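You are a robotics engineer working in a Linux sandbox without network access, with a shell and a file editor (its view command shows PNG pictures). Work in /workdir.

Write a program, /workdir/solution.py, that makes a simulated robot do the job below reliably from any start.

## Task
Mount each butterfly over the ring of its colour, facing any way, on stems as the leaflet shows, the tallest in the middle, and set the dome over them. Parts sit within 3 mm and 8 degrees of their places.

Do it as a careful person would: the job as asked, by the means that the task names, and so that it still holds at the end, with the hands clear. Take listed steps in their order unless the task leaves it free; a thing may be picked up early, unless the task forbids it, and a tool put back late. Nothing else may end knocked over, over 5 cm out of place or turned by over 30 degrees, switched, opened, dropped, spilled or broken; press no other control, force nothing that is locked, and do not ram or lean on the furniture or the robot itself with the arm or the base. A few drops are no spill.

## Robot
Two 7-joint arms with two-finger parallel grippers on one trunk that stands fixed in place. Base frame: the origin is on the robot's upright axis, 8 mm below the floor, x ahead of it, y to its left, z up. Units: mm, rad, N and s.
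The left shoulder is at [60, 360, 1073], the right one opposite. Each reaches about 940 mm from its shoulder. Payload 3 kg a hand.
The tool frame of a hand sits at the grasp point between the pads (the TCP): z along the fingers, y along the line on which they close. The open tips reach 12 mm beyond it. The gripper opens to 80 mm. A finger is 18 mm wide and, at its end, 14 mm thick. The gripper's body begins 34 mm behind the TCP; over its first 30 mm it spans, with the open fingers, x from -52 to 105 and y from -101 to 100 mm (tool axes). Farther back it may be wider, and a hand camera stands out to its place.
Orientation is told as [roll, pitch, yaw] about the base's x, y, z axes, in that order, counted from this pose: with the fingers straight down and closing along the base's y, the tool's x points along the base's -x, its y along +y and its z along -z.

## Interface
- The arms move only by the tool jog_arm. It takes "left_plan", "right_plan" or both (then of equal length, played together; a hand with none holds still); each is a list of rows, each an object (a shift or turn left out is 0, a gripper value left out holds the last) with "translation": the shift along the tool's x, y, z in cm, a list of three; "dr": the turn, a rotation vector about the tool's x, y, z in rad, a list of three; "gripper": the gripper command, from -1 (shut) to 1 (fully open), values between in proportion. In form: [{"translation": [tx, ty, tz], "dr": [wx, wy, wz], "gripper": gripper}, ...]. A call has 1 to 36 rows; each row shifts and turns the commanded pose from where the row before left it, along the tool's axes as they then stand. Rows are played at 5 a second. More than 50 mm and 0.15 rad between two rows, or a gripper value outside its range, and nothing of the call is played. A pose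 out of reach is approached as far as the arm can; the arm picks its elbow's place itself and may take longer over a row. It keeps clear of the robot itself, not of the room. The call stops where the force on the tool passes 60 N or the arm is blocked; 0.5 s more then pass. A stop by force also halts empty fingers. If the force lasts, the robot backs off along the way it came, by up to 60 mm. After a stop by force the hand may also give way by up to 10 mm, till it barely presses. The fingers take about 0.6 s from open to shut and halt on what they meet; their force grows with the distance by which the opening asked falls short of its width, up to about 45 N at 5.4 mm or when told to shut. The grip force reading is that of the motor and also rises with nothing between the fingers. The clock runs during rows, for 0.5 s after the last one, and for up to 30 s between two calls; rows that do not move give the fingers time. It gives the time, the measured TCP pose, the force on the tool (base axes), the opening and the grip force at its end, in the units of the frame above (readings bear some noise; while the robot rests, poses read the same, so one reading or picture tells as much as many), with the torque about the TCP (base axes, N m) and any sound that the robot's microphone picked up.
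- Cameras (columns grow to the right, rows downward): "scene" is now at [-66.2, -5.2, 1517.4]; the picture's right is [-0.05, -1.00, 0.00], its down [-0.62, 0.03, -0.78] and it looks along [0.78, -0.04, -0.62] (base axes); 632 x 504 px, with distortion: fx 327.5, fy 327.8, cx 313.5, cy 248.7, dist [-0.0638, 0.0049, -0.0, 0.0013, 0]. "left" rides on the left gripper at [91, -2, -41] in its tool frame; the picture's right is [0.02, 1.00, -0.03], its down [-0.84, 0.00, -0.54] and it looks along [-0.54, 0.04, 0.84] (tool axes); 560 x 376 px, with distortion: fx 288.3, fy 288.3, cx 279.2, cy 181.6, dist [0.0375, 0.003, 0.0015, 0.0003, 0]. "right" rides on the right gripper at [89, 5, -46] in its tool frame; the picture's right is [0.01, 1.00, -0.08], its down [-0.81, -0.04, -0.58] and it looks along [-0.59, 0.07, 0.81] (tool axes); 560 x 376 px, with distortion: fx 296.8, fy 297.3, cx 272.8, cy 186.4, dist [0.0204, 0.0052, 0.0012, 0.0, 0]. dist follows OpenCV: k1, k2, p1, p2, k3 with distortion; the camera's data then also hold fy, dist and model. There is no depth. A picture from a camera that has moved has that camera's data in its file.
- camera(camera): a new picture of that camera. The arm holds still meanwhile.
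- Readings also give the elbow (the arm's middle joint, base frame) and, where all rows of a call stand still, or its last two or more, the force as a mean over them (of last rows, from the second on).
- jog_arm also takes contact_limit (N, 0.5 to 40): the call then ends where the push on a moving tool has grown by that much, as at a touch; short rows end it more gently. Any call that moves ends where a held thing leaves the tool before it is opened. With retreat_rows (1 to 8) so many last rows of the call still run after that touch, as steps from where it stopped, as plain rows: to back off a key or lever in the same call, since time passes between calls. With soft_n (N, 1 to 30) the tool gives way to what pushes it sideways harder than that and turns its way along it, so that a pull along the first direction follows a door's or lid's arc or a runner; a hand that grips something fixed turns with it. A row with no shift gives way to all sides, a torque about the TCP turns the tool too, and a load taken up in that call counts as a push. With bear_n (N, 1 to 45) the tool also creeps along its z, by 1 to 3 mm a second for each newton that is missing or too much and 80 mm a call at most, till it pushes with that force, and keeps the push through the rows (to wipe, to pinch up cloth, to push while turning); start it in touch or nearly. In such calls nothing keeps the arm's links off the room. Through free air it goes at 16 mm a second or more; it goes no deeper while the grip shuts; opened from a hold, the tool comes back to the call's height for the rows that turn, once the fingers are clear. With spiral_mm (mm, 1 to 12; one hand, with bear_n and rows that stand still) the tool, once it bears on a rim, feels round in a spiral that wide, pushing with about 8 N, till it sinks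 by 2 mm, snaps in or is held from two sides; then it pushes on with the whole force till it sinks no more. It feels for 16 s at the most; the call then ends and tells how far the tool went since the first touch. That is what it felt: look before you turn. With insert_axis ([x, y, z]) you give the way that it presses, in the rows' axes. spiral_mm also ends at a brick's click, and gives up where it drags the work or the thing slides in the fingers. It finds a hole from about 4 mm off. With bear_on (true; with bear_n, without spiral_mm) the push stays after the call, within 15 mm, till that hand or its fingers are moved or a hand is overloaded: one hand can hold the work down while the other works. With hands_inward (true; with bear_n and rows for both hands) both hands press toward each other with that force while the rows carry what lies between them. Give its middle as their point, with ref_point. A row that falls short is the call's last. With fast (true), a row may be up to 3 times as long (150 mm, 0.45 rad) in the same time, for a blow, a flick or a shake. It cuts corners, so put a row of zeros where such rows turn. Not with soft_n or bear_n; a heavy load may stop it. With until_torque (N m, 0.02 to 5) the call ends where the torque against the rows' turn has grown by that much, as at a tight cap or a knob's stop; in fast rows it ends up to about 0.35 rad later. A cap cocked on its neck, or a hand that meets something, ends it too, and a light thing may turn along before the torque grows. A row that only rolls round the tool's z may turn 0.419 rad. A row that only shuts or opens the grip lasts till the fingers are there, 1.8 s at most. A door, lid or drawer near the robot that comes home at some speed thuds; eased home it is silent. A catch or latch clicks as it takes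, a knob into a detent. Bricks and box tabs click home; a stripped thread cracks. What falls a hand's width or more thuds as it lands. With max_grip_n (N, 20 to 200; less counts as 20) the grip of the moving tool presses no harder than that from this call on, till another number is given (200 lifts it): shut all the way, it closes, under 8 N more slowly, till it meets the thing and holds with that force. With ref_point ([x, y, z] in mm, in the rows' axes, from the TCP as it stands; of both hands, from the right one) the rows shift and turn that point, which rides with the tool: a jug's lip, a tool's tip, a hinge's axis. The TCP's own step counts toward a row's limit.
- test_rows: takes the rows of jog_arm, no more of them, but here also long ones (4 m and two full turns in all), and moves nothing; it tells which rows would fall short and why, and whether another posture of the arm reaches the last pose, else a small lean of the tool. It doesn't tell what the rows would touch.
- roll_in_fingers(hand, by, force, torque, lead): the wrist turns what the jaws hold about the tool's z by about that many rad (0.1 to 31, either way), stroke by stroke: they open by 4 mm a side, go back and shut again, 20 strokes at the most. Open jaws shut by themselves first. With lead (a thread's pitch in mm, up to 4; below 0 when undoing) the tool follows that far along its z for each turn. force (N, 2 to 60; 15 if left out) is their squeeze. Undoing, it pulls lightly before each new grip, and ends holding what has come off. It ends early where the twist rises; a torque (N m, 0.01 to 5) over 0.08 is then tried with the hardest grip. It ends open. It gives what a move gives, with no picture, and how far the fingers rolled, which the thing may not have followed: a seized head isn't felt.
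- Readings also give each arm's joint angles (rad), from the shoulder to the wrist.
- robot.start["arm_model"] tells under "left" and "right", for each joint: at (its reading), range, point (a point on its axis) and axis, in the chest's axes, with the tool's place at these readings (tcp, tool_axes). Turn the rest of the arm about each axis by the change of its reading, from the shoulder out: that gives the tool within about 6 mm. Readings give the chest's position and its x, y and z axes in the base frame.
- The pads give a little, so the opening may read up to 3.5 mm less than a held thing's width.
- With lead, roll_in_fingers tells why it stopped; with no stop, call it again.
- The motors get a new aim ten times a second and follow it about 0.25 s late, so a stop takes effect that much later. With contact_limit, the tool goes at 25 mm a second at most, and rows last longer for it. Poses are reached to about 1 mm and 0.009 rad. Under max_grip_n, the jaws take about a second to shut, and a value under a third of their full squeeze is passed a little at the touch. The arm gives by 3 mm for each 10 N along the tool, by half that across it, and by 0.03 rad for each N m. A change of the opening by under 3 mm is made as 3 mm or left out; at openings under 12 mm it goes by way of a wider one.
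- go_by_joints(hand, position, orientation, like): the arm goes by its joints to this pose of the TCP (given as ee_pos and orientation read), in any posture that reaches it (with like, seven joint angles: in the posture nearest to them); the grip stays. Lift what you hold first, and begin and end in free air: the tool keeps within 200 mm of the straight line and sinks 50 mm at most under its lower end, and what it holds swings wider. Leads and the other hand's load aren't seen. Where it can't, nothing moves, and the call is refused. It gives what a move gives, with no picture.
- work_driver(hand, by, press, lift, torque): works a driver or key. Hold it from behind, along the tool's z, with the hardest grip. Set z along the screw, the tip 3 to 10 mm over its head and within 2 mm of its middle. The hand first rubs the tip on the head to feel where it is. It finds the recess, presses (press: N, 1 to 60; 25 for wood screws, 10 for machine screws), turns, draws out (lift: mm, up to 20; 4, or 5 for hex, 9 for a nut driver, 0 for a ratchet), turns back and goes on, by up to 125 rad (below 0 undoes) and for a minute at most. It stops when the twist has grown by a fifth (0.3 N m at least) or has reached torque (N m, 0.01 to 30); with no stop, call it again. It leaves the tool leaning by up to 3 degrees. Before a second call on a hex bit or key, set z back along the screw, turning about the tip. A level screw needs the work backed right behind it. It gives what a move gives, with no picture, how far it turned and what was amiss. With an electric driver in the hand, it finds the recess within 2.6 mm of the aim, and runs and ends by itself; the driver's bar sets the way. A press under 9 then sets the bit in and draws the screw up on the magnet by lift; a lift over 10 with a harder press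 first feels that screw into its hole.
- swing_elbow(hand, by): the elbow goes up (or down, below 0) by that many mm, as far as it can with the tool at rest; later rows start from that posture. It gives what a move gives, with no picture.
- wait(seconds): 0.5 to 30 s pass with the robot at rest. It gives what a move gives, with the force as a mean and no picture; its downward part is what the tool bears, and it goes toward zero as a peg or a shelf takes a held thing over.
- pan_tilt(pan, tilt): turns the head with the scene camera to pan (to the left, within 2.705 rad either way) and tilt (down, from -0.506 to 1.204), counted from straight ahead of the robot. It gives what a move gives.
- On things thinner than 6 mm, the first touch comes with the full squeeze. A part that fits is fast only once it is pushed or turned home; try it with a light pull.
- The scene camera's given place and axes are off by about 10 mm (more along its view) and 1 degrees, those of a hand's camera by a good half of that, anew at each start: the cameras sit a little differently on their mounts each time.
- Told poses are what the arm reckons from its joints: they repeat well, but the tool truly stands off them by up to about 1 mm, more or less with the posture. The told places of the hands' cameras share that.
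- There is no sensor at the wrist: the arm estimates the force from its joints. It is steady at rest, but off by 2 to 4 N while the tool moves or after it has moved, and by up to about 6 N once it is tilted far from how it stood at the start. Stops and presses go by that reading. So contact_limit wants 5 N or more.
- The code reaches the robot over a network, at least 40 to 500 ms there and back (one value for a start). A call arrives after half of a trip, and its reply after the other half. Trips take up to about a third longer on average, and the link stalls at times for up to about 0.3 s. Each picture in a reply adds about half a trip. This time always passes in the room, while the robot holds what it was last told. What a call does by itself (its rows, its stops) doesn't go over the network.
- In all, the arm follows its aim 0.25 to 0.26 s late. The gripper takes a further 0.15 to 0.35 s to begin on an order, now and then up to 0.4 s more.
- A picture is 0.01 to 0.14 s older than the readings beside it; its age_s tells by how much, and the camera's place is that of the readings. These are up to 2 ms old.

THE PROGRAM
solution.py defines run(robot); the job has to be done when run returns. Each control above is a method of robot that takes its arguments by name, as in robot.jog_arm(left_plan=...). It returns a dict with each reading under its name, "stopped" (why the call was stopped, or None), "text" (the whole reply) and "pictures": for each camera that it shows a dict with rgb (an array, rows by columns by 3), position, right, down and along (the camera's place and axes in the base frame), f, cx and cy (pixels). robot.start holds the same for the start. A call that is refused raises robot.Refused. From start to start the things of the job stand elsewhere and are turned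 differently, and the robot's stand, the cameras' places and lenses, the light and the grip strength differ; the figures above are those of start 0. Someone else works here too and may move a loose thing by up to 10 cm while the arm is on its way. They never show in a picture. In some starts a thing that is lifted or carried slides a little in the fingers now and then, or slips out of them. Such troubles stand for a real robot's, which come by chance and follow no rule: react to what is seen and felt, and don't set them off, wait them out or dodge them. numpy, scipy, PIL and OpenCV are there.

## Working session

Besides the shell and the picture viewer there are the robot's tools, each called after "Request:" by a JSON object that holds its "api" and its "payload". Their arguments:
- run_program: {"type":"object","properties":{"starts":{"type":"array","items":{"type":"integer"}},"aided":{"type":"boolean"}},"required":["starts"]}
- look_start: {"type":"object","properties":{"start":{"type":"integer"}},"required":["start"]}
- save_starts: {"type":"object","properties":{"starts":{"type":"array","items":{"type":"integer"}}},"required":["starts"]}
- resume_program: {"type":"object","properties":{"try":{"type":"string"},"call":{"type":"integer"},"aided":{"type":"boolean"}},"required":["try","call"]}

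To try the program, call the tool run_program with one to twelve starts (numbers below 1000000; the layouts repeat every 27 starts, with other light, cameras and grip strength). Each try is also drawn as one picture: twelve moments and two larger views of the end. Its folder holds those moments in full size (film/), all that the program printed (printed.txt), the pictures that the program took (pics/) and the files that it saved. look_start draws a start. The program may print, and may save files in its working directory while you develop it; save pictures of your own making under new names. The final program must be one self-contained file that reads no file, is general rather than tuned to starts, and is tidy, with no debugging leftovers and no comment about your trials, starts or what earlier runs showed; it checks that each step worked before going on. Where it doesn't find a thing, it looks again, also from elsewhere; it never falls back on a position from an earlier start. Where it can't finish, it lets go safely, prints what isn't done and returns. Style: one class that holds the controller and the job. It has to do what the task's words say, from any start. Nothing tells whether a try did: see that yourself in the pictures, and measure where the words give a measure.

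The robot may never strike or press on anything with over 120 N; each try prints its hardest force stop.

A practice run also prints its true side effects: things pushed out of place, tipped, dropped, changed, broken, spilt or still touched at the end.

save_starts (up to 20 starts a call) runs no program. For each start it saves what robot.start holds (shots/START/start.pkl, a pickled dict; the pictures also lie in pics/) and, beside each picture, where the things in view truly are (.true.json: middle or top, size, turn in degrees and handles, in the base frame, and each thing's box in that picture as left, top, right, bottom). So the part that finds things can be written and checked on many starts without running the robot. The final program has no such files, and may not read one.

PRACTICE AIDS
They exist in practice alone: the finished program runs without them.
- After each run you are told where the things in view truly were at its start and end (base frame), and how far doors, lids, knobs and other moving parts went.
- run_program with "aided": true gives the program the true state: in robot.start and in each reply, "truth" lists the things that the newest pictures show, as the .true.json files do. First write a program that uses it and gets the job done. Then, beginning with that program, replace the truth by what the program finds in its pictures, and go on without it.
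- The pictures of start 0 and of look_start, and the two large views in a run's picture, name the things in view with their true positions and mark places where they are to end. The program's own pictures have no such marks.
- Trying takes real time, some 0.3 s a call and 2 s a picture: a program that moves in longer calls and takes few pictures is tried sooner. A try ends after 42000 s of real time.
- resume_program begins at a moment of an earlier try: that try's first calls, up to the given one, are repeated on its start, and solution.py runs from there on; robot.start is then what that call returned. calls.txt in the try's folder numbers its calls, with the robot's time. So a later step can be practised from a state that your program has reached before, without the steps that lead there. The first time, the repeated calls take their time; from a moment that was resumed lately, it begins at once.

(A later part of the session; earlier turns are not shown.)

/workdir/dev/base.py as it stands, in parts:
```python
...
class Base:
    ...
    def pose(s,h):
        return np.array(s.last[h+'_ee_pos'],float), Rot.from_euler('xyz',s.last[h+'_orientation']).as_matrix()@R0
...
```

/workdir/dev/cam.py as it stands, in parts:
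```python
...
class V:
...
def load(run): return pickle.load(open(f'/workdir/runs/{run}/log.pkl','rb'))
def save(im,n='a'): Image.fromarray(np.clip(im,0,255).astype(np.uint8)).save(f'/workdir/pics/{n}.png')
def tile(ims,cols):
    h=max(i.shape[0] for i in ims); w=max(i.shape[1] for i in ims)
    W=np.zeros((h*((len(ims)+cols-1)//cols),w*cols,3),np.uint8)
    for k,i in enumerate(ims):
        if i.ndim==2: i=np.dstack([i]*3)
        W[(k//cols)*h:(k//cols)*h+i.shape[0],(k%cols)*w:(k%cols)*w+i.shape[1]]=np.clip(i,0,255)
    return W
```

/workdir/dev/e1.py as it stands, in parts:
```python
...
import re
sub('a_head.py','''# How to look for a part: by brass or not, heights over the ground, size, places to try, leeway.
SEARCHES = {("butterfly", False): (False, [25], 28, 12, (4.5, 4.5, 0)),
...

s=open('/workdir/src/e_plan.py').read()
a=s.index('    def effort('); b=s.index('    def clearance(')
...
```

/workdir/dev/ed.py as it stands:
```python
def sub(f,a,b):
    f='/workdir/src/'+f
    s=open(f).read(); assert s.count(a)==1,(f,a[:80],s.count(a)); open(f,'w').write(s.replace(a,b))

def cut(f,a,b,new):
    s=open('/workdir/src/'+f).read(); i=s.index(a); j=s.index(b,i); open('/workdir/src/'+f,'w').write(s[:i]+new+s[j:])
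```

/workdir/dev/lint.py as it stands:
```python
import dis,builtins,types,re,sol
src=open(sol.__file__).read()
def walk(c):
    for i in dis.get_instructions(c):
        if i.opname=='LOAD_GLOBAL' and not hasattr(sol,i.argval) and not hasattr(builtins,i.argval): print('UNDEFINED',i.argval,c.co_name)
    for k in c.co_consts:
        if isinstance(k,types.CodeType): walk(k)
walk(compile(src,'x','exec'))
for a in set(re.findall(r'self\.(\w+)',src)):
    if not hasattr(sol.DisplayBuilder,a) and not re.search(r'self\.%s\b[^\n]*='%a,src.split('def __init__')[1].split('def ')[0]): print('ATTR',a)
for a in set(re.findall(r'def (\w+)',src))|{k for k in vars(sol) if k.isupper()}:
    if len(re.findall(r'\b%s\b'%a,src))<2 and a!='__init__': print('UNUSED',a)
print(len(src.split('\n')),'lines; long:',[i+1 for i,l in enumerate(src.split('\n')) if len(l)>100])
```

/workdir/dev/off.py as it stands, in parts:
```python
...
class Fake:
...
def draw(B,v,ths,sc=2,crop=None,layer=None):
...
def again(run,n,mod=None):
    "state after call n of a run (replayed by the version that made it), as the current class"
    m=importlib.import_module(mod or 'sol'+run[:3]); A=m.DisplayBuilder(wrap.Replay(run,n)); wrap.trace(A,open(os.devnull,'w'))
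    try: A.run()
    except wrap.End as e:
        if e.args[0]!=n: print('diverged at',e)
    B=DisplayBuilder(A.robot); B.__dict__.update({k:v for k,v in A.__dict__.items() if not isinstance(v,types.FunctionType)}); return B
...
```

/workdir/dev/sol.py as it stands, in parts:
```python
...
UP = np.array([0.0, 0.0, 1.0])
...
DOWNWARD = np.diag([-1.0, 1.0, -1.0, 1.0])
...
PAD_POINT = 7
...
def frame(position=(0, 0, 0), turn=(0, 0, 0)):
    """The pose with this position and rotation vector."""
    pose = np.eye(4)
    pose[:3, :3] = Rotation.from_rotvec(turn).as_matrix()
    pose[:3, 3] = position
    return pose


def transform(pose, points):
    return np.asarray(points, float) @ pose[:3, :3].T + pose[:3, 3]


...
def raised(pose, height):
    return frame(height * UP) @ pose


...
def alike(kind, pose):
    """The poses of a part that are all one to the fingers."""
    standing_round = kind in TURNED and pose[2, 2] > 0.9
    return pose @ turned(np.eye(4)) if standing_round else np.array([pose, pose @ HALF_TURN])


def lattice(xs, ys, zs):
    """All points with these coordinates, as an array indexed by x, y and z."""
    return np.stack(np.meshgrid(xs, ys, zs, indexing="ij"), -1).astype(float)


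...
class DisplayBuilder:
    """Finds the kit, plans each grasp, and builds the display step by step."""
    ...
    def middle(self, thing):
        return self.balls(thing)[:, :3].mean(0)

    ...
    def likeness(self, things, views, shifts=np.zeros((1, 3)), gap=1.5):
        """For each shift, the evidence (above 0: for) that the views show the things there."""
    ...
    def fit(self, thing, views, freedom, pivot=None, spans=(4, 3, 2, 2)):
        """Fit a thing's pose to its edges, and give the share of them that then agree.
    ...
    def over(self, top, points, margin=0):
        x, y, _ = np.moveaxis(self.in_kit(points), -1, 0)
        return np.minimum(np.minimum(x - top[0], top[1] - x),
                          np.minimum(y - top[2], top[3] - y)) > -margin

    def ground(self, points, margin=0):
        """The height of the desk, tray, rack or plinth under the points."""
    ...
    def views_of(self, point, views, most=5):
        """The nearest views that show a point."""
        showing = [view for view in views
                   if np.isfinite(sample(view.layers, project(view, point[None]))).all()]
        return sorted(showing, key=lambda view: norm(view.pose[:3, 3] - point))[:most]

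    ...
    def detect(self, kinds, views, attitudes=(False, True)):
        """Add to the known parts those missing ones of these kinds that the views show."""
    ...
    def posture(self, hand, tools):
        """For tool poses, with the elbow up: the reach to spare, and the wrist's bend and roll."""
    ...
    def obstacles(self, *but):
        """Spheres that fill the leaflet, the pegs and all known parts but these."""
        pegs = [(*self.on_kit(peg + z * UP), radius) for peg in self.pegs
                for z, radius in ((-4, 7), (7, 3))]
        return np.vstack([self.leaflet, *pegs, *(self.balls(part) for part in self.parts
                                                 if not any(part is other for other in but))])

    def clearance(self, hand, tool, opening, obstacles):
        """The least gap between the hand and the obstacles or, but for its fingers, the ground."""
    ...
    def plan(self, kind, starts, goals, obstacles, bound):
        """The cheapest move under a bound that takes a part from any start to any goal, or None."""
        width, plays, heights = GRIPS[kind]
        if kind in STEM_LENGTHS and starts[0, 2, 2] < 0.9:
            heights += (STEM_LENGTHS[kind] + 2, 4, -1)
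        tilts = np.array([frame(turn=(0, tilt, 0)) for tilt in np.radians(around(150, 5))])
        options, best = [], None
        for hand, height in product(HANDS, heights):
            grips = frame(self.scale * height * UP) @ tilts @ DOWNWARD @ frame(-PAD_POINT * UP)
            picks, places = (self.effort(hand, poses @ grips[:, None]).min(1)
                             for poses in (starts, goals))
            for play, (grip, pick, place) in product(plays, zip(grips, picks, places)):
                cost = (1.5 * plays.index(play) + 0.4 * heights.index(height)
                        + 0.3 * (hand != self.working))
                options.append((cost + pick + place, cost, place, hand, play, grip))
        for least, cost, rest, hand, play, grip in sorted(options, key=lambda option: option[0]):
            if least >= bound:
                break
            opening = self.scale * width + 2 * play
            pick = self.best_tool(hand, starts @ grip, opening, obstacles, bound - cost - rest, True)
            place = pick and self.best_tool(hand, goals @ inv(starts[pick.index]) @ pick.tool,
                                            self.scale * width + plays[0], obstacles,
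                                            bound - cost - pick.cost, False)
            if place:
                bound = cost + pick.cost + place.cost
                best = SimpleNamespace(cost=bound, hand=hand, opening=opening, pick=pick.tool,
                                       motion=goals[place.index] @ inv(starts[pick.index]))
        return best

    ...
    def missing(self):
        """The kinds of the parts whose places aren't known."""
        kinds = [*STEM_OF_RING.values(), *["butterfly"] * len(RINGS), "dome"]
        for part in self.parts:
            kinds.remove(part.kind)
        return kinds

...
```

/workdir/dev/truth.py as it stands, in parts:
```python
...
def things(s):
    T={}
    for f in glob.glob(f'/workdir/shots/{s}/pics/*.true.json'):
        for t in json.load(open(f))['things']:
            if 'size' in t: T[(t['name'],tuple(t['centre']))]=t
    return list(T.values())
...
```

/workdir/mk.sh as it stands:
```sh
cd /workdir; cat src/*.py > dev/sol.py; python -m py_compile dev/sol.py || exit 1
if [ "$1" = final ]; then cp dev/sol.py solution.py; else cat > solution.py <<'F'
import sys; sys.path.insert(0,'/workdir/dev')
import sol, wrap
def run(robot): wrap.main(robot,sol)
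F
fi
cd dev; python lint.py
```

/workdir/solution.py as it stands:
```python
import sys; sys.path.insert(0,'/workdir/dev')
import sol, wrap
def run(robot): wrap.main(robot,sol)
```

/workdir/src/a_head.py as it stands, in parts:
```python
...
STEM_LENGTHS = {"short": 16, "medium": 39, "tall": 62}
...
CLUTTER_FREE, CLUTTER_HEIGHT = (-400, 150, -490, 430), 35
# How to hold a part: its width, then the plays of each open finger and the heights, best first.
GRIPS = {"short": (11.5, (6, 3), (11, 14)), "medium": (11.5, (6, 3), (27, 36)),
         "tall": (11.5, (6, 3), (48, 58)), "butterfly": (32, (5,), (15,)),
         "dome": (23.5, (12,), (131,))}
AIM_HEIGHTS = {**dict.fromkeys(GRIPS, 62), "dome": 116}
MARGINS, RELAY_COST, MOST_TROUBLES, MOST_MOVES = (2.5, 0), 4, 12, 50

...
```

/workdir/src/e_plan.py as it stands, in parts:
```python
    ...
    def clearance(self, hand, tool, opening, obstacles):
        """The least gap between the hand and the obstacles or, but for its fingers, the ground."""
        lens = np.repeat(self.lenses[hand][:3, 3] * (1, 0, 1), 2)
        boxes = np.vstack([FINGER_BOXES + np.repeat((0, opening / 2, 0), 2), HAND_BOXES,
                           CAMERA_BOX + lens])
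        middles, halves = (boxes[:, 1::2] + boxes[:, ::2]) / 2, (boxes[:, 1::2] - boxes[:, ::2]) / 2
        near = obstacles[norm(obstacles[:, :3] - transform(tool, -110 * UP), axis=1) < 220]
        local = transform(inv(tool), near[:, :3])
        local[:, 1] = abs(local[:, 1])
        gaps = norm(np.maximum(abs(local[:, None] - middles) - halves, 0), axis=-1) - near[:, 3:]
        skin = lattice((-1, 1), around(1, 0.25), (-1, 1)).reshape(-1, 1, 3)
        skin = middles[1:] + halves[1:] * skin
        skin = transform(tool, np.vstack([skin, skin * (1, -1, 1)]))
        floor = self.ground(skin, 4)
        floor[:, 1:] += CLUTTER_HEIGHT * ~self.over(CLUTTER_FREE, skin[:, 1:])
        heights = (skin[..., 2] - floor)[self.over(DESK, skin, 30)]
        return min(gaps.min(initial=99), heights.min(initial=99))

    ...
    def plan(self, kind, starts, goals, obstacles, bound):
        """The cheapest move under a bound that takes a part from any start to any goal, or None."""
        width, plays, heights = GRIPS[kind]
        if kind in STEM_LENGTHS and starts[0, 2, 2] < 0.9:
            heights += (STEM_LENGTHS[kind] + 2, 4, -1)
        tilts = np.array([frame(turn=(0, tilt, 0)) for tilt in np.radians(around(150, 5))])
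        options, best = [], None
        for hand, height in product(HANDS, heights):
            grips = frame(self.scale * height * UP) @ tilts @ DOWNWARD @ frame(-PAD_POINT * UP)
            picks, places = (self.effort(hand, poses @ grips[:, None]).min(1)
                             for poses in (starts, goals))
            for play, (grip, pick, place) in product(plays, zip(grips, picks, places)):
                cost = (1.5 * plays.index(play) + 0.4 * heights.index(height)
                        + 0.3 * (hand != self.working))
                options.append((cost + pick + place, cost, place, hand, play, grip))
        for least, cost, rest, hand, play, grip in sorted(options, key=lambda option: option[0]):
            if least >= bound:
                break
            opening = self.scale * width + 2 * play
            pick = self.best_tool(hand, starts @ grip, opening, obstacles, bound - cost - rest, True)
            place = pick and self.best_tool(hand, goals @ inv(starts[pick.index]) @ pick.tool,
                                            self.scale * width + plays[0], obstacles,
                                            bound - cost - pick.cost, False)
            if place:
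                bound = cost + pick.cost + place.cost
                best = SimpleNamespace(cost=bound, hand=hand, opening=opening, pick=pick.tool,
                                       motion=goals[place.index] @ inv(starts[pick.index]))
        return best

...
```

View /workdir/pics/a.png

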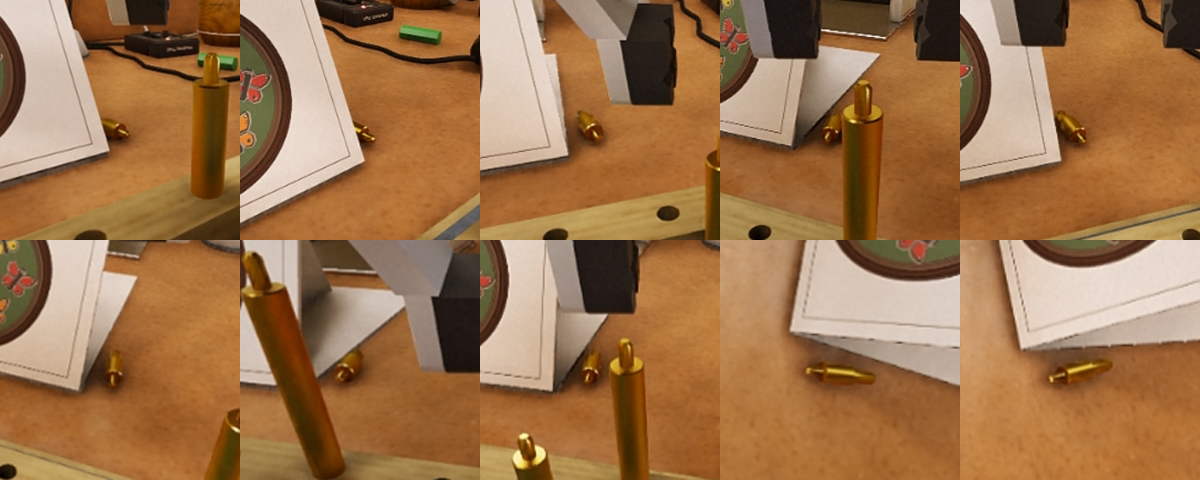

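```bash
cd /workdir/dev && cat > t37.py <<'E'
from off import *
print({t['name'] for t in things(2723)})
B=DisplayBuilder(Fake([{'read':{}}])); B.__dict__.update(pickle.load(open('/tmp/B23.pkl','rb')))
p=[p for p in B.parts if p.pose[2,2]<.5][0]; ob=B.obstacles(p); print(B.leaflet[0])
for s in [23,50,77,2723, 2750, 2777, 2804, 2831, 2858, 2885, 2912, 2939, 2966, 2993, 3047, 3074]:
    t=[t for t in things(s) if 'short' in t['name'] and t['tilt']>50][0]; y=np.radians((t['yaw']+90+90)%180-90)+np.pi
    p.pose=frame(np.add(t['centre'],(-1,1,.7)),y*UP)@frame(turn=(0,np.pi/2,0))@frame(-6.5*UP); R=[]
    for h in (11,14,18,22,26):
      for tt in range(-150,151,3):
        g=frame(B.scale*h*UP,(0,np.radians(tt),0))@DOWNWARD@frame(-PAD_POINT*UP)
        for T in alike('short',p.pose)@g:
            if T[2,2]>-.5 or T[2,0]>0: continue
            tips=transform(T,lattice((-9,9),(-9,9),[12])); T=raised(T,max((B.ground(tips,1)+1-tips[...,2]).max(),0)); sp,be,ro=B.posture('right',T)
            if be>.25:
                g1=min(B.clearance('right',raised(T,z),17,ob[:len(B.leaflet)]) for z in (0,12,28,60)); g2=B.clearance('right',T,17,ob[len(B.leaflet):])
                R.append((round(min(sp,g2)),h,round(np.degrees(np.arctan2(T[2,0],-T[2,2]))),round(sp),round(g2),round(g1)))
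    ok=[r for r in R if r[0]>0]
    print(s,t['centre'][:2],t['yaw'],max(R),max(ok,key=lambda r:r[-1]) if ok else None)
E
python t37.py
```

```text
{'medium brass stem', 'tall brass stem', 'butterfly plinth', 'short brass stem', 'display dome', 'enamel butterfly'}
[ 930.5 -213.1  813.4   14. ]
23 [905.0, -239.0] -96.0 (5, 11, -18, 6, 5, 6) (2, 18, -15, 4, 2, 12)
50 [915.0, -241.0] -96.0 (7, 14, -21, 7, 7, 0) (1, 26, -18, 11, 1, 10)
77 [943.0, -237.0] -89.0 (-7, 26, -21, -7, -7, -10) None
2723 [935.0, -244.0] -79.0 (-6, 26, -18, -6, -1, -1) None
2750 [973.0, -249.0] 109.0 (-18, 22, -33, -14, -18, -18) None
2777 [922.0, -235.0] -99.0 (6, 22, -21, 6, 7, -1) (4, 26, -21, 9, 4, 2)
2804 [920.0, -233.0] 83.0 (5, 22, -21, 8, 5, 2) (3, 26, -21, 12, 3, 5)
2831 [937.0, -228.0] 95.0 (1, 26, -24, 5, 1, -5) (1, 26, -24, 5, 1, -5)
2858 [960.0, -237.0] -70.0 (-18, 26, -24, -18, -13, -13) None
2885 [950.0, -238.0] -80.0 (-13, 26, -24, -6, -13, -13) None
2912 [925.0, -242.0] -95.0 (7, 26, -21, 9, 7, 2) (7, 26, -21, 9, 7, 2)
2939 [959.0, -249.0] 116.0 (-18, 26, -24, -18, -13, -13) None
2966 [945.0, -237.0] -78.0 (-9, 26, -21, -9, -7, -8) None
2993 [907.0, -237.0] -92.0 (5, 14, -18, 8, 5, 8) (1, 22, -15, 7, 1, 15)
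3047 [937.0, -229.0] -64.0 (-7, 26, -21, -6, -7, -7) None
3074 [930.0, -237.0] -88.0 (5, 26, -21, 5, 5, -1) (1, 26, -24, 13, 1, 0)
```

```bash
cd /workdir/dev && python - <<'E'
from ed import *
sub('e_plan.py','heights += (STEM_LENGTHS[kind] + 2, 4, -1)','heights += (4, STEM_LENGTHS[kind] + 2, -1, STEM_LENGTHS[kind] + 6)')
sub('a_head.py','(2.5, 0), 4, 12, 50','(2.5, -3), 4, 12, 50')
sub('e_plan.py','floor[:, 1:] += CLUTTER_HEIGHT * ~self.over(CLUTTER_FREE, skin[:, 1:])','''if self.margin > 0:
            floor[:, 1:] += CLUTTER_HEIGHT * ~self.over(CLUTTER_FREE, skin[:, 1:])''')
sub('a_head.py','(32, (5,), (15,))','(32, (5,), (9, 15))')
sub('a_head.py','(6, 3), (11, 14))','(6, 3), (9, 14))')
sub('a_head.py','(6, 3), (27, 36))','(6, 3), (25, 35))')
E
(OMP_NUM_THREADS=1 python t25.py "range(1,28)" 1 > /tmp/t25.txt 2>&1 &) ; cat > t38.py <<'E'
from off import *
B=again('017_start125',265); V=[v for v in B.allviews if v.camera!='scene'][-14:]
pickle.dump(({k:v for k,v in B.__dict__.items() if k not in('robot','allviews','costs')},V),open('/tmp/B125.pkl','wb'))
E
OMP_NUM_THREADS=1 python t38.py >/dev/null; cat > t39.py <<'E'
from off import *
B=DisplayBuilder(Fake([{'read':{}}])); st,V=pickle.load(open('/tmp/B125.pkl','rb')); B.__dict__.update(st)
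print(B.missing()); t=time.time(); B.detect(['butterfly'],V[4:]); p=B.parts[-1]; print(time.time()-t,p.pose,transform(p.pose,11.7*UP))
near=B.views_of(B.middle(p),V); print([B.likeness([p],[v]) for v in near]); ims=[draw(B,v,[p],4,240) for v in near]
for k in range(3): print(B.fit(p,near,(4,4,4,.3,.3,.3),frame(B.middle(p))),B.likeness([p],near),p.pose[:3,2],transform(p.pose,11.7*UP))
ims+=[draw(B,v,[p],4,240) for v in near]; save(tile(ims,5))
E
python t39.py
```

```text
['butterfly']
5.134184122085571 [[   0.3    0.8   -0.6  669.3]
 [  -0.6    0.6    0.5 -264. ]
 [   0.7    0.2    0.7  830.4]
 [   0.     0.     0.     1. ]] [ 662.6 -258.3  838.1]
[array([16.]), array([11.8]), array([15.]), array([9.6]), array([8.])]
0.5619913817026528 [68.5] [-0.6  0.4  0.7] [ 662.9 -258.8  837.1]
0.5657586591789522 [68.3] [-0.6  0.4  0.7] [ 662.9 -258.8  837. ]
0.5632923775408641 [68.1] [-0.6  0.4  0.7] [ 662.9 -258.8  837. ]
```

View /workdir/pics/a.png

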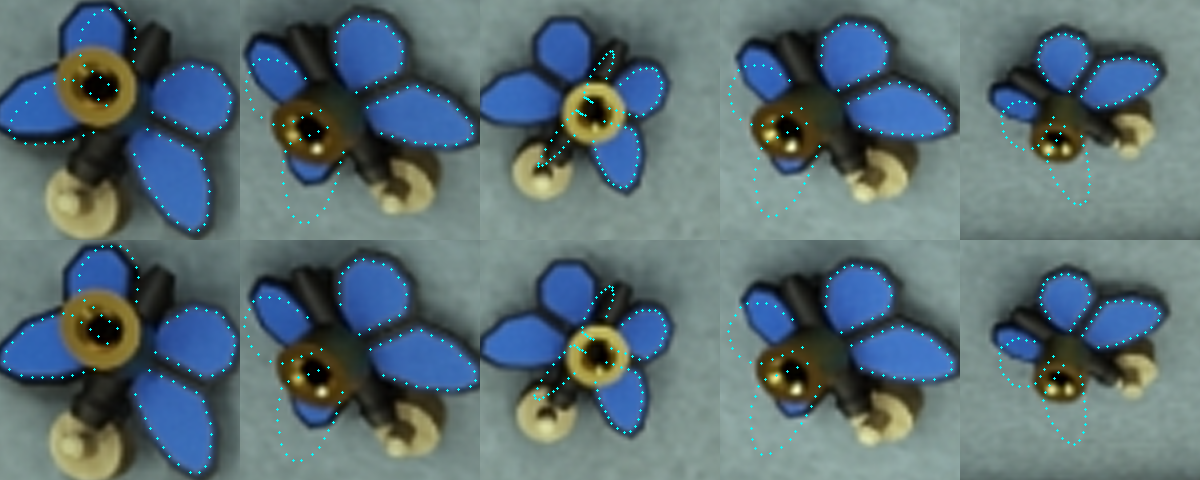

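```bash
sleep 240; cat /tmp/t25.txt; cd /workdir/dev; sh ../mk.sh; cp sol.py sol018.py
```

```text
1 [] mR5/-15,-15>[-90, -90, -10] sR5/-5,-5>[-90, -90, -10] sR6/-15,-15>[-90, -90, -10] bR3/-20,-20 bR8/0,0>[-20, -229, -22] bR4/-35,-35 bL4/-30,-30 17s
2 [] mR5/-5,-5>[-10, -130, -10] sR6/0,0>[-90, -90, -10] bR4/-30,-30 bR7/-5,-5>[-89, -90, -22] 16s
3 [] 6s
4 [] bR6/0,0>[-90, -101, -22] 10s
5 [] sR5/0,0>[-90, -90, -10] sR8/-5,-5>[-90, -90, -10] sL3/-15,-15 bR9/0,0>[-89, -90, -22] bL4/15,15 29s
6 [] 7s
7 [] 5s
8 [] 8s
9 [] sR5/0,0>[40, -130, -10] 10s
10 [] 8s
11 [] 5s
12 [] 6s
13 [] 6s
14 ['yellow'] sR6/0,0>[-90, -90, -10] bR3/-20,-20 bR4/-25,-25 7s
15 [] sR9/0,0>[-84, -93, -16] sR4/-25,65 26s
16 [] sR3/-15,-15 bR3/-15,-15 10s
17 [] 6s
18 [] sR5/0,0>[-90, -100, -10] 9s
19 [] 6s
20 [] 5s
21 [] 5s
22 [] 7s
23 ['yellow'] sR15/-15,-15>[-91, 103, -16] sL5/-25,65 bR4/30,30 bR5/-20,-20 bR4/-25,-25 23s
24 [] bR6/0,0>[21, -141, -22] 12s
25 [] sR4/30,30 sR5/0,0>[-90, -100, -10] bL4/35,35 14s
26 [] 5s
27 ['yellow'] sR6/-10,-10>[-90, -100, -10] bR5/-30,-30 bR8/0,0>[-89, -100, -22] bR5/35,35 11s
1405 lines; long: [793, 818, 849, 850, 1252]
```

```bash
cd /workdir/dev && python - <<'E'
from ed import *
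sub('e_plan.py','0.4 * heights.index(height)','0.7 * heights.index(height)')
E
sh ../mk.sh; cp sol.py sol018.py
```

```text
1405 lines; long: [793, 818, 849, 850, 1252]
```

Request:
{"api": "run_program", "payload": {"starts": [125,118,129,130,132,134,2777,2742], "aided": true}}

```text
start 125: the program ran to its end; ended at 475 s after 258 calls; force stops 0; side effects: none; picture: runs/019_start125/film.png
truly, at the start (base frame, mm): tall brass stem middle [721.0, -380.0, 873.0], turned -15.0 degrees; enamel butterfly middle [639.0, -399.0, 848.0], turned -118.0 degrees; medium brass stem middle [731.0, -339.0, 861.0], turned -9.0 degrees; enamel butterfly middle [615.0, -188.0, 848.0], turned -112.0 degrees; short brass stem middle [602.0, -22.0, 836.0], turned 65.0 degrees; enamel butterfly middle [576.0, -342.0, 848.0], turned -97.0 degrees; medium brass stem middle [666.0, -201.0, 859.0], turned 83.0 degrees; enamel butterfly middle [595.0, -265.0, 848.0], turned -109.0 degrees; short brass stem middle [741.0, -297.0, 849.0], turned -94.0 degrees; enamel butterfly middle [678.0, -244.0, 848.0], turned -92.0 degrees; medium brass stem middle [633.0, -471.0, 859.0], turned 6.0 degrees; enamel butterfly middle [659.0, -321.0, 848.0], turned -95.0 degrees; short brass stem middle [676.0, -451.0, 847.0], turned -38.0 degrees; enamel butterfly middle [557.0, -420.0, 848.0], turned -100.0 degrees; display dome middle [843.0, 234.0, 899.0], turned 26.0 degrees; rose face cloth middle [565.0, -707.0, 820.0], its own corners [[640.0, -865.0, 820.0], [722.0, -641.0, 820.0], [495.0, -556.0, 820.0], [413.0, -781.0, 820.0]], 100% lying open
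truly, at the end (base frame, mm): tall brass stem middle [719.0, -58.0, 880.0], turned 8.0 degrees; enamel butterfly middle [719.0, -58.0, 926.0], turned 160.0 degrees; medium brass stem middle [707.0, -107.0, 869.0], turned -37.0 degrees; enamel butterfly middle [707.0, -107.0, 902.0], turned -120.0 degrees; short brass stem middle [731.0, -9.0, 857.0], turned -44.0 degrees; enamel butterfly middle [756.0, -94.0, 879.0], turned 140.0 degrees; medium brass stem middle [683.0, -23.0, 869.0], turned 163.0 degrees; enamel butterfly middle [767.0, -45.0, 902.0], turned -160.0 degrees; short brass stem middle [671.0, -72.0, 857.0], turned -41.0 degrees; enamel butterfly middle [731.0, -9.0, 879.0], turned -100.0 degrees; medium brass stem middle [767.0, -44.0, 869.0], turned 34.0 degrees; enamel butterfly middle [683.0, -23.0, 902.0], turned -170.0 degrees; short brass stem middle [755.0, -94.0, 857.0], turned -89.0 degrees; enamel butterfly middle [671.0, -72.0, 879.0], turned -161.0 degrees; display dome middle [719.0, -58.0, 915.0], turned -4.0 degrees
truly, parts that move: curling wand switch turns from 0 (shut) to 50 (open) degrees: -0 at the start, -0 to -0 on the way, -0 at the end; roller drawer slides from 0 (shut) to 240 (open) mm: 0 at the start, 0 to 0 on the way, 0 at the end
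The display is complete.
real 596 calls 258

start 118: the program ran to its end; ended at 446 s after 252 calls; force stops 0; side effects: none; picture: runs/019_start118/film.png
truly, at the start (base frame, mm): tall brass stem middle [771.0, 295.0, 877.0], turned -101.0 degrees; enamel butterfly middle [777.0, 70.0, 854.0], turned -90.0 degrees; medium brass stem middle [862.0, 41.0, 867.0], turned 60.0 degrees; enamel butterfly middle [674.0, 171.0, 854.0], turned -81.0 degrees; short brass stem middle [627.0, 156.0, 842.0], turned -119.0 degrees; enamel butterfly middle [712.0, 13.0, 854.0], turned -92.0 degrees; medium brass stem middle [832.0, 168.0, 867.0], turned -40.0 degrees; enamel butterfly middle [758.0, 149.0, 854.0], turned -66.0 degrees; short brass stem middle [798.0, 217.0, 854.0], turned -74.0 degrees; enamel butterfly middle [693.0, 92.0, 854.0], turned -70.0 degrees; medium brass stem middle [842.0, 126.0, 867.0], turned -46.0 degrees; enamel butterfly middle [655.0, 250.0, 854.0], turned -85.0 degrees; short brass stem middle [802.0, 177.0, 854.0], turned -67.0 degrees; enamel butterfly middle [739.0, 228.0, 854.0], turned -58.0 degrees; display dome middle [672.0, 742.0, 905.0], turned -76.0 degrees; butterfly plinth middle [689.0, 415.0, 846.0], turned -76.0 degrees
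truly, at the end (base frame, mm): tall brass stem middle [689.0, 416.0, 887.0], turned -81.0 degrees; enamel butterfly middle [690.0, 416.0, 933.0], turned 30.0 degrees; medium brass stem middle [641.0, 430.0, 875.0], turned 30.0 degrees; enamel butterfly middle [701.0, 365.0, 910.0], turned -20.0 degrees; enamel butterfly middle [739.0, 401.0, 886.0], turned -21.0 degrees; medium brass stem middle [727.0, 451.0, 875.0], turned -9.0 degrees; enamel butterfly middle [727.0, 452.0, 910.0], turned 40.0 degrees; short brass stem middle [677.0, 466.0, 863.0], turned -104.0 degrees; enamel butterfly middle [678.0, 467.0, 886.0], turned 100.0 degrees; medium brass stem middle [701.0, 366.0, 875.0], turned -27.0 degrees; enamel butterfly middle [641.0, 430.0, 910.0], turned 1.0 degrees; enamel butterfly middle [653.0, 381.0, 886.0], turned 40.0 degrees; display dome middle [688.0, 416.0, 922.0], turned -92.0 degrees
truly, parts that move: curling wand switch turns from 0 (shut) to 50 (open) degrees: -0 at the start, -0 to -0 on the way, -0 at the end; roller drawer slides from 0 (shut) to 240 (open) mm: 0 at the start, 0 to 0 on the way, 0 at the end
The display is complete.
real 570 calls 252

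start 129: the program ran to its end; ended at 986 s after 358 calls; force stops 0; side effects: none; picture: runs/019_start129/film.png
truly, at the start (base frame, mm): tall brass stem middle [744.0, -243.0, 882.0], turned 173.0 degrees; enamel butterfly middle [590.0, -60.0, 860.0], turned -95.0 degrees; medium brass stem middle [737.0, -56.0, 873.0], turned 11.0 degrees; enamel butterfly middle [590.0, 17.0, 860.0], turned -98.0 degrees; short brass stem middle [535.0, -186.0, 848.0], turned -91.0 degrees; enamel butterfly middle [664.0, -177.0, 860.0], turned -104.0 degrees; medium brass stem middle [737.0, -98.0, 873.0], turned 133.0 degrees; enamel butterfly middle [663.0, -21.0, 860.0], turned -77.0 degrees; short brass stem middle [766.0, -13.0, 859.0], turned 31.0 degrees; enamel butterfly middle [591.0, -216.0, 860.0], turned -87.0 degrees; medium brass stem middle [737.0, -140.0, 873.0], turned 103.0 degrees; enamel butterfly middle [664.0, -99.0, 860.0], turned -81.0 degrees; short brass stem middle [773.0, -142.0, 848.0], turned -11.0 degrees; enamel butterfly middle [591.0, -139.0, 860.0], turned -83.0 degrees; display dome middle [662.0, 421.0, 912.0], turned -174.0 degrees; butterfly plinth middle [658.0, 165.0, 852.0], turned -90.0 degrees
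truly, at the end (base frame, mm): tall brass stem middle [659.0, 165.0, 892.0], turned -156.0 degrees; enamel butterfly middle [590.0, -60.0, 860.0], turned -95.0 degrees; medium brass stem middle [701.0, 190.0, 880.0], turned 43.0 degrees; enamel butterfly middle [590.0, 17.0, 860.0], turned -98.0 degrees; short brass stem middle [701.0, 140.0, 869.0], turned -70.0 degrees; enamel butterfly middle [664.0, -177.0, 860.0], turned -104.0 degrees; medium brass stem middle [659.0, 116.0, 880.0], turned 134.0 degrees; enamel butterfly middle [663.0, -21.0, 860.0], turned -77.0 degrees; short brass stem middle [658.0, 214.0, 869.0], turned -99.0 degrees; enamel butterfly middle [591.0, -216.0, 860.0], turned -87.0 degrees; medium brass stem middle [616.0, 189.0, 880.0], turned 114.0 degrees; enamel butterfly middle [664.0, -99.0, 860.0], turned -80.0 degrees; short brass stem middle [748.0, -99.0, 875.0], turned -5.0 degrees; enamel butterfly middle [591.0, -139.0, 860.0], turned -83.0 degrees; display dome middle [662.0, 421.0, 912.0], turned -174.0 degrees
truly, parts that move: curling wand switch turns from 0 (shut) to 50 (open) degrees: -0 at the start, -0 to -0 on the way, -0 at the end; roller drawer slides from 0 (shut) to 240 (open) mm: 0 at the start, 0 to 0 on the way, 0 at the end; clip drawer slides from 0 (shut) to 240 (open) mm: 0 at the start, 0 to 0 on the way, 0 at the end
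Trouble: the short part left the fingers
Trouble: the short part isn't where it was seen
Trouble: the short stem of the orange ring isn't found
Trouble: the short stem of the orange ring isn't found
Trouble: the short stem of the orange ring can't be reached
Trouble: the short stem of the orange ring can't be reached
Trouble: the short stem of the orange ring can't be reached
Trouble: the short part isn't where it was seen
Trouble: the fingers can't get down to the short part
Trouble: the short stem of the orange ring can't be reached
Trouble: the short part isn't where it was seen
Trouble: the short stem of the orange ring isn't found
Trouble: the short part isn't where it was seen
Not done: short stem of the orange ring, yellow butterfly, white butterfly, orange butterfly, green butterfly, red butterfly, purple butterfly, blue butterfly, dome
real 1244 calls 358

start 130: the program ran to its end; ended at 532 s after 264 calls; force stops 0; side effects: none; picture: runs/019_start130/film.png
truly, at the start (base frame, mm): tall brass stem middle [731.0, -250.0, 885.0], turned 124.0 degrees; enamel butterfly middle [581.0, -218.0, 860.0], turned -101.0 degrees; medium brass stem middle [690.0, -420.0, 873.0], turned -104.0 degrees; enamel butterfly middle [600.0, -139.0, 860.0], turned -112.0 degrees; short brass stem middle [663.0, -145.0, 859.0], turned 10.0 degrees; enamel butterfly middle [562.0, -297.0, 860.0], turned -97.0 degrees; medium brass stem middle [720.0, -293.0, 873.0], turned -74.0 degrees; enamel butterfly middle [627.0, -355.0, 860.0], turned -118.0 degrees; short brass stem middle [489.0, -426.0, 847.0], turned -60.0 degrees; enamel butterfly middle [646.0, -276.0, 860.0], turned -93.0 degrees; medium brass stem middle [710.0, -335.0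, 873.0], turned -43.0 degrees; enamel butterfly middle [665.0, -197.0, 860.0], turned -92.0 degrees; short brass stem middle [765.0, -311.0, 847.0], turned 153.0 degrees; enamel butterfly middle [543.0, -376.0, 860.0], turned -88.0 degrees; display dome middle [726.0, 304.0, 913.0], turned 12.0 degrees; butterfly plinth middle [706.0, -6.0, 852.0], turned -104.0 degrees
truly, at the end (base frame, mm): tall brass stem middle [706.0, -5.0, 893.0], turned 145.0 degrees; enamel butterfly middle [706.0, -5.0, 939.0], turned -120.0 degrees; medium brass stem middle [756.0, 9.0, 881.0], turned -64.0 degrees; enamel butterfly middle [695.0, -56.0, 916.0], turned -100.0 degrees; enamel butterfly middle [745.0, -42.0, 892.0], turned 140.0 degrees; medium brass stem middle [670.0, 30.0, 881.0], turned -73.0 degrees; enamel butterfly middle [756.0, 8.0, 916.0], turned -159.0 degrees; enamel butterfly middle [719.0, 45.0, 892.0], turned -100.0 degrees; medium brass stem middle [695.0, -56.0, 881.0], turned -52.0 degrees; enamel butterfly middle [670.0, 30.0, 916.0], turned -171.0 degrees; enamel butterfly middle [657.0, -20.0, 892.0], turned -160.0 degrees; display dome middle [705.0, -6.0, 928.0], turned -18.0 degrees; rose face cloth middle [555.0, -657.0, 831.0], its own corners [[631.0, -814.0, 831.0], [712.0, -590.0, 831.0], [485.0, -506.0, 831.0], [404.0, -731.0, 831.0]], 100% lying open
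truly, parts that move: curling wand switch turns from 0 (shut) to 50 (open) degrees: -0 at the start, -0 to -0 on the way, -0 at the end; roller drawer slides from 0 (shut) to 240 (open) mm: 36.6 at the start, 36.6 to 36.6 on the way, 36.6 at the end
The display is complete.
real 659 calls 264

start 132: the program ran to its end; ended at 557 s after 271 calls; force stops 0; side effects: none; picture: runs/019_start132/film.png
truly, at the start (base frame, mm): tall brass stem middle [782.0, -68.0, 875.0], turned -166.0 degrees; enamel butterfly middle [647.0, 29.0, 850.0], turned -107.0 degrees; medium brass stem middle [738.0, -226.0, 861.0], turned 132.0 degrees; enamel butterfly middle [703.0, -99.0, 850.0], turned -83.0 degrees; short brass stem middle [745.0, -139.0, 850.0], turned -170.0 degrees; enamel butterfly middle [623.0, -127.0, 850.0], turned -92.0 degrees; medium brass stem middle [776.0, -109.0, 863.0], turned 39.0 degrees; enamel butterfly middle [635.0, -49.0, 850.0], turned -104.0 degrees; short brass stem middle [784.0, -302.0, 838.0], turned -132.0 degrees; enamel butterfly middle [690.0, -177.0, 850.0], turned -114.0 degrees; medium brass stem middle [609.0, -1.0, 861.0], turned -120.0 degrees; enamel butterfly middle [611.0, -205.0, 850.0], turned -96.0 degrees; short brass stem middle [771.0, -2.0, 850.0], turned -133.0 degrees; enamel butterfly middle [714.0, -21.0, 850.0], turned -86.0 degrees; display dome middle [795.0, 450.0, 903.0], turned -161.0 degrees; rose face cloth middle [643.0, -493.0, 822.0], its own corners [[732.0, -644.0, 822.0], [793.0, -413.0, 822.0], [560.0, -349.0, 822.0], [499.0, -580.0, 822.0]], 100% lying open
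truly, at the end (base frame, mm): tall brass stem middle [739.0, 167.0, 883.0], turned -177.0 degrees; enamel butterfly middle [738.0, 166.0, 928.0], turned 0.0 degrees; medium brass stem middle [700.0, 198.0, 871.0], turned 112.0 degrees; enamel butterfly middle [732.0, 117.0, 904.0], turned -39.0 degrees; short brass stem middle [746.0, 217.0, 859.0], turned 89.0 degrees; enamel butterfly middle [779.0, 134.0, 881.0], turned -40.0 degrees; medium brass stem middle [732.0, 117.0, 871.0], turned 50.0 degrees; enamel butterfly middle [786.0, 185.0, 904.0], turned 20.0 degrees; short brass stem middle [693.0, 148.0, 859.0], turned -103.0 degrees; enamel butterfly middle [746.0, 217.0, 881.0], turned -100.0 degrees; medium brass stem middle [786.0, 185.0, 871.0], turned -30.0 degrees; enamel butterfly middle [700.0, 198.0, 904.0], turned -40.0 degrees; enamel butterfly middle [693.0, 148.0, 881.0], turned 21.0 degrees; display dome middle [738.0, 167.0, 917.0], turned 169.0 degrees
truly, parts that move: curling wand switch turns from 0 (shut) to 50 (open) degrees: -0 at the start, -0 to -0 on the way, -0 at the end; roller drawer slides from 0 (shut) to 240 (open) mm: 42 at the start, 42 to 42 on the way, 42 at the end; wide middle drawer slides from 0 (shut) to 240 (open) mm: 0 at the start, 0 to 0 on the way, 0 at the end; hair dryer switch turns from 0 (shut) to 50 (open) degrees: -0 at the start, -0 to -0 on the way, -0 at the end
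The display is complete.
real 639 calls 271

start 134: the program ran to its end; ended at 506 s after 255 calls; force stops 0; side effects: none; picture: runs/019_start134/film.png
truly, at the start (base frame, mm): tall brass stem middle [775.0, -139.0, 881.0], turned 158.0 degrees; enamel butterfly middle [690.0, 58.0, 859.0], turned -67.0 degrees; medium brass stem middle [769.0, 37.0, 872.0], turned -86.0 degrees; enamel butterfly middle [625.0, 7.0, 859.0], turned -85.0 degrees; short brass stem middle [598.0, -32.0, 858.0], turned 26.0 degrees; enamel butterfly middle [704.0, -19.0, 859.0], turned -70.0 degrees; medium brass stem middle [776.0, -5.0, 872.0], turned 44.0 degrees; enamel butterfly middle [718.0, -96.0, 859.0], turned -94.0 degrees; short brass stem middle [826.0, -170.0, 847.0], turned 115.0 degrees; enamel butterfly middle [653.0, -147.0, 859.0], turned -77.0 degrees; medium brass stem middle [763.0, -44.0, 870.0], turned 44.0 degrees; enamel butterfly middle [639.0, -70.0, 859.0], turned -74.0 degrees; short brass stem middle [600.0, -127.0, 847.0], turned -46.0 degrees; enamel butterfly middle [611.0, 84.0, 859.0], turned -88.0 degrees; display dome middle [589.0, 502.0, 911.0], turned 170.0 degrees; butterfly plinth middle [652.0, 242.0, 851.0], turned -80.0 degrees
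truly, at the end (base frame, mm): tall brass stem middle [652.0, 242.0, 891.0], turned 177.0 degrees; enamel butterfly middle [653.0, 242.0, 935.0], turned 20.0 degrees; medium brass stem middle [690.0, 273.0, 879.0], turned -66.0 degrees; enamel butterfly middle [661.0, 192.0, 912.0], turned -20.0 degrees; short brass stem middle [643.0, 290.0, 868.0], turned -135.0 degrees; enamel butterfly middle [699.0, 225.0, 889.0], turned -19.0 degrees; medium brass stem middle [661.0, 193.0, 879.0], turned 83.0 degrees; enamel butterfly middle [690.0, 274.0, 912.0], turned 30.0 degrees; short brass stem middle [615.0, 210.0, 868.0], turned 145.0 degrees; enamel butterfly middle [643.0, 290.0, 889.0], turned -80.0 degrees; medium brass stem middle [605.0, 258.0, 879.0], turned 94.0 degrees; enamel butterfly middle [606.0, 258.0, 912.0], turned -10.0 degrees; enamel butterfly middle [615.0, 210.0, 889.0], turned 40.0 degrees; display dome middle [651.0, 242.0, 925.0], turned 151.0 degrees
truly, parts that move: curling wand switch turns from 0 (shut) to 50 (open) degrees: -0 at the start, -0 to -0 on the way, -0 at the end; roller drawer slides from 0 (shut) to 240 (open) mm: 0 at the start, 0 to 0 on the way, 0 at the end; wide middle drawer slides from 0 (shut) to 240 (open) mm: 0 at the start, 0 to 0 on the way, 0 at the end
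The display is complete.
real 621 calls 255

start 2777: the program ran to its end; ended at 693 s after 297 calls; force stops 0; side effects: none; picture: runs/019_start2777/film.png
truly, at the start (base frame, mm): tall brass stem middle [815.0, -279.0, 866.0], turned 54.0 degrees; enamel butterfly middle [764.0, -153.0, 843.0], turned -87.0 degrees; medium brass stem middle [782.0, -353.0, 853.0], turned 92.0 degrees; enamel butterfly middle [739.0, -302.0, 843.0], turned -114.0 degrees; short brass stem middle [717.0, 157.0, 842.0], turned 64.0 degrees; enamel butterfly middle [662.0, -327.0, 843.0], turned -96.0 degrees; medium brass stem middle [829.0, -198.0, 855.0], turned -120.0 degrees; enamel butterfly middle [752.0, -227.0, 843.0], turned -90.0 degrees; short brass stem middle [922.0, -235.0, 819.0], turned -99.0 degrees; enamel butterfly middle [701.0, -103.0, 843.0], turned -109.0 degrees; medium brass stem middle [798.0, -248.0, 853.0], turned 53.0 degrees; enamel butterfly middle [675.0, -252.0, 843.0], turned -94.0 degrees; short brass stem middle [643.0, -128.0, 831.0], turned -35.0 degrees; enamel butterfly middle [688.0, -178.0, 843.0], turned -105.0 degrees; display dome middle [891.0, 319.0, 891.0], turned -11.0 degrees
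truly, at the end (base frame, mm): tall brass stem middle [791.0, 28.0, 874.0], turned 77.0 degrees; enamel butterfly middle [791.0, 28.0, 917.0], turned -140.0 degrees; medium brass stem middle [783.0, -19.0, 863.0], turned 111.0 degrees; enamel butterfly middle [783.0, -19.0, 895.0], turned -120.0 degrees; short brass stem middle [827.0, -3.0, 852.0], turned 43.0 degrees; enamel butterfly middle [827.0, -2.0, 873.0], turned -10.0 degrees; medium brass stem middle [836.0, 45.0, 863.0], turned -48.0 degrees; enamel butterfly middle [836.0, 45.0, 895.0], turned 10.0 degrees; enamel butterfly middle [800.0, 75.0, 873.0], turned -100.0 degrees; medium brass stem middle [754.0, 59.0, 863.0], turned 103.0 degrees; enamel butterfly middle [754.0, 59.0, 895.0], turned -150.0 degrees; short brass stem middle [799.0, 75.0, 852.0], turned -85.0 degrees; enamel butterfly middle [746.0, 11.0, 873.0], turned -160.0 degrees; display dome middle [792.0, 28.0, 907.0], turned -41.0 degrees
truly, parts that move: curling wand switch turns from 0 (shut) to 50 (open) degrees: -0 at the start, -0 to -0 on the way, -0 at the end; roller drawer slides from 0 (shut) to 240 (open) mm: 0 at the start, 0 to 0 on the way, 0 at the end; hair dryer switch turns from 0 (shut) to 50 (open) degrees: -0 at the start, -0 to -0 on the way, -0 at the end
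Trouble: the fingers can't get down to the short part
Trouble: the fingers can't get down to the short part
Trouble: the fingers can't get down to the short part
Trouble: the short stem of the orange ring isn't plainly seen in its place
The display is complete.
real 900 calls 297

start 2742: the program ran to its end; ended at 550 s after 276 calls; force stops 0; side effects: none; picture: runs/019_start2742/film.png
truly, at the start (base frame, mm): tall brass stem middle [736.0, -86.0, 867.0], turned -167.0 degrees; enamel butterfly middle [690.0, -175.0, 844.0], turned -101.0 degrees; medium brass stem middle [746.0, -219.0, 855.0], turned -16.0 degrees; enamel butterfly middle [612.0, -139.0, 844.0], turned -70.0 degrees; short brass stem middle [769.0, -291.0, 818.0], turned 6.0 degrees; enamel butterfly middle [681.0, -12.0, 844.0], turned -74.0 degrees; medium brass stem middle [760.0, -44.0, 857.0], turned -87.0 degrees; enamel butterfly middle [686.0, -93.0, 844.0], turned -77.0 degrees; short brass stem middle [571.0, -108.0, 843.0], turned 7.0 degrees; enamel butterfly middle [602.0, 25.0, 844.0], turned -96.0 degrees; medium brass stem middle [765.0, -132.0, 857.0], turned -87.0 degrees; enamel butterfly middle [616.0, -220.0, 844.0], turned -84.0 degrees; short brass stem middle [680.0, -254.0, 843.0], turned -178.0 degrees; enamel butterfly middle [607.0, -57.0, 844.0], turned -92.0 degrees; display dome middle [621.0, 462.0, 899.0], turned -65.0 degrees; butterfly plinth middle [665.0, 183.0, 836.0], turned -87.0 degrees
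truly, at the end (base frame, mm): tall brass stem middle [665.0, 184.0, 877.0], turned -149.0 degrees; enamel butterfly middle [665.0, 183.0, 924.0], turned -110.0 degrees; medium brass stem middle [668.0, 132.0, 865.0], turned 15.0 degrees; enamel butterfly middle [668.0, 131.0, 900.0], turned -30.0 degrees; short brass stem middle [622.0, 155.0, 853.0], turned 57.0 degrees; enamel butterfly middle [711.0, 159.0, 876.0], turned -30.0 degrees; medium brass stem middle [709.0, 212.0, 865.0], turned -26.0 degrees; enamel butterfly middle [709.0, 212.0, 900.0], turned 30.0 degrees; enamel butterfly middle [662.0, 235.0, 876.0], turned 89.0 degrees; enamel butterfly middle [619.0, 206.0, 900.0], turned -30.0 degrees; short brass stem middle [663.0, 235.0, 853.0], turned 102.0 degrees; enamel butterfly middle [622.0, 155.0, 876.0], turned 30.0 degrees; display dome middle [665.0, 184.0, 913.0], turned -98.0 degrees
truly, parts that move: curling wand switch turns from 0 (shut) to 50 (open) degrees: -0 at the start, -0 to -0 on the way, -0 at the end; roller drawer slides from 0 (shut) to 240 (open) mm: 33.1 at the start, 33.1 to 33.1 on the way, 33.1 at the end
The display is complete.
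real 668 calls 276
```

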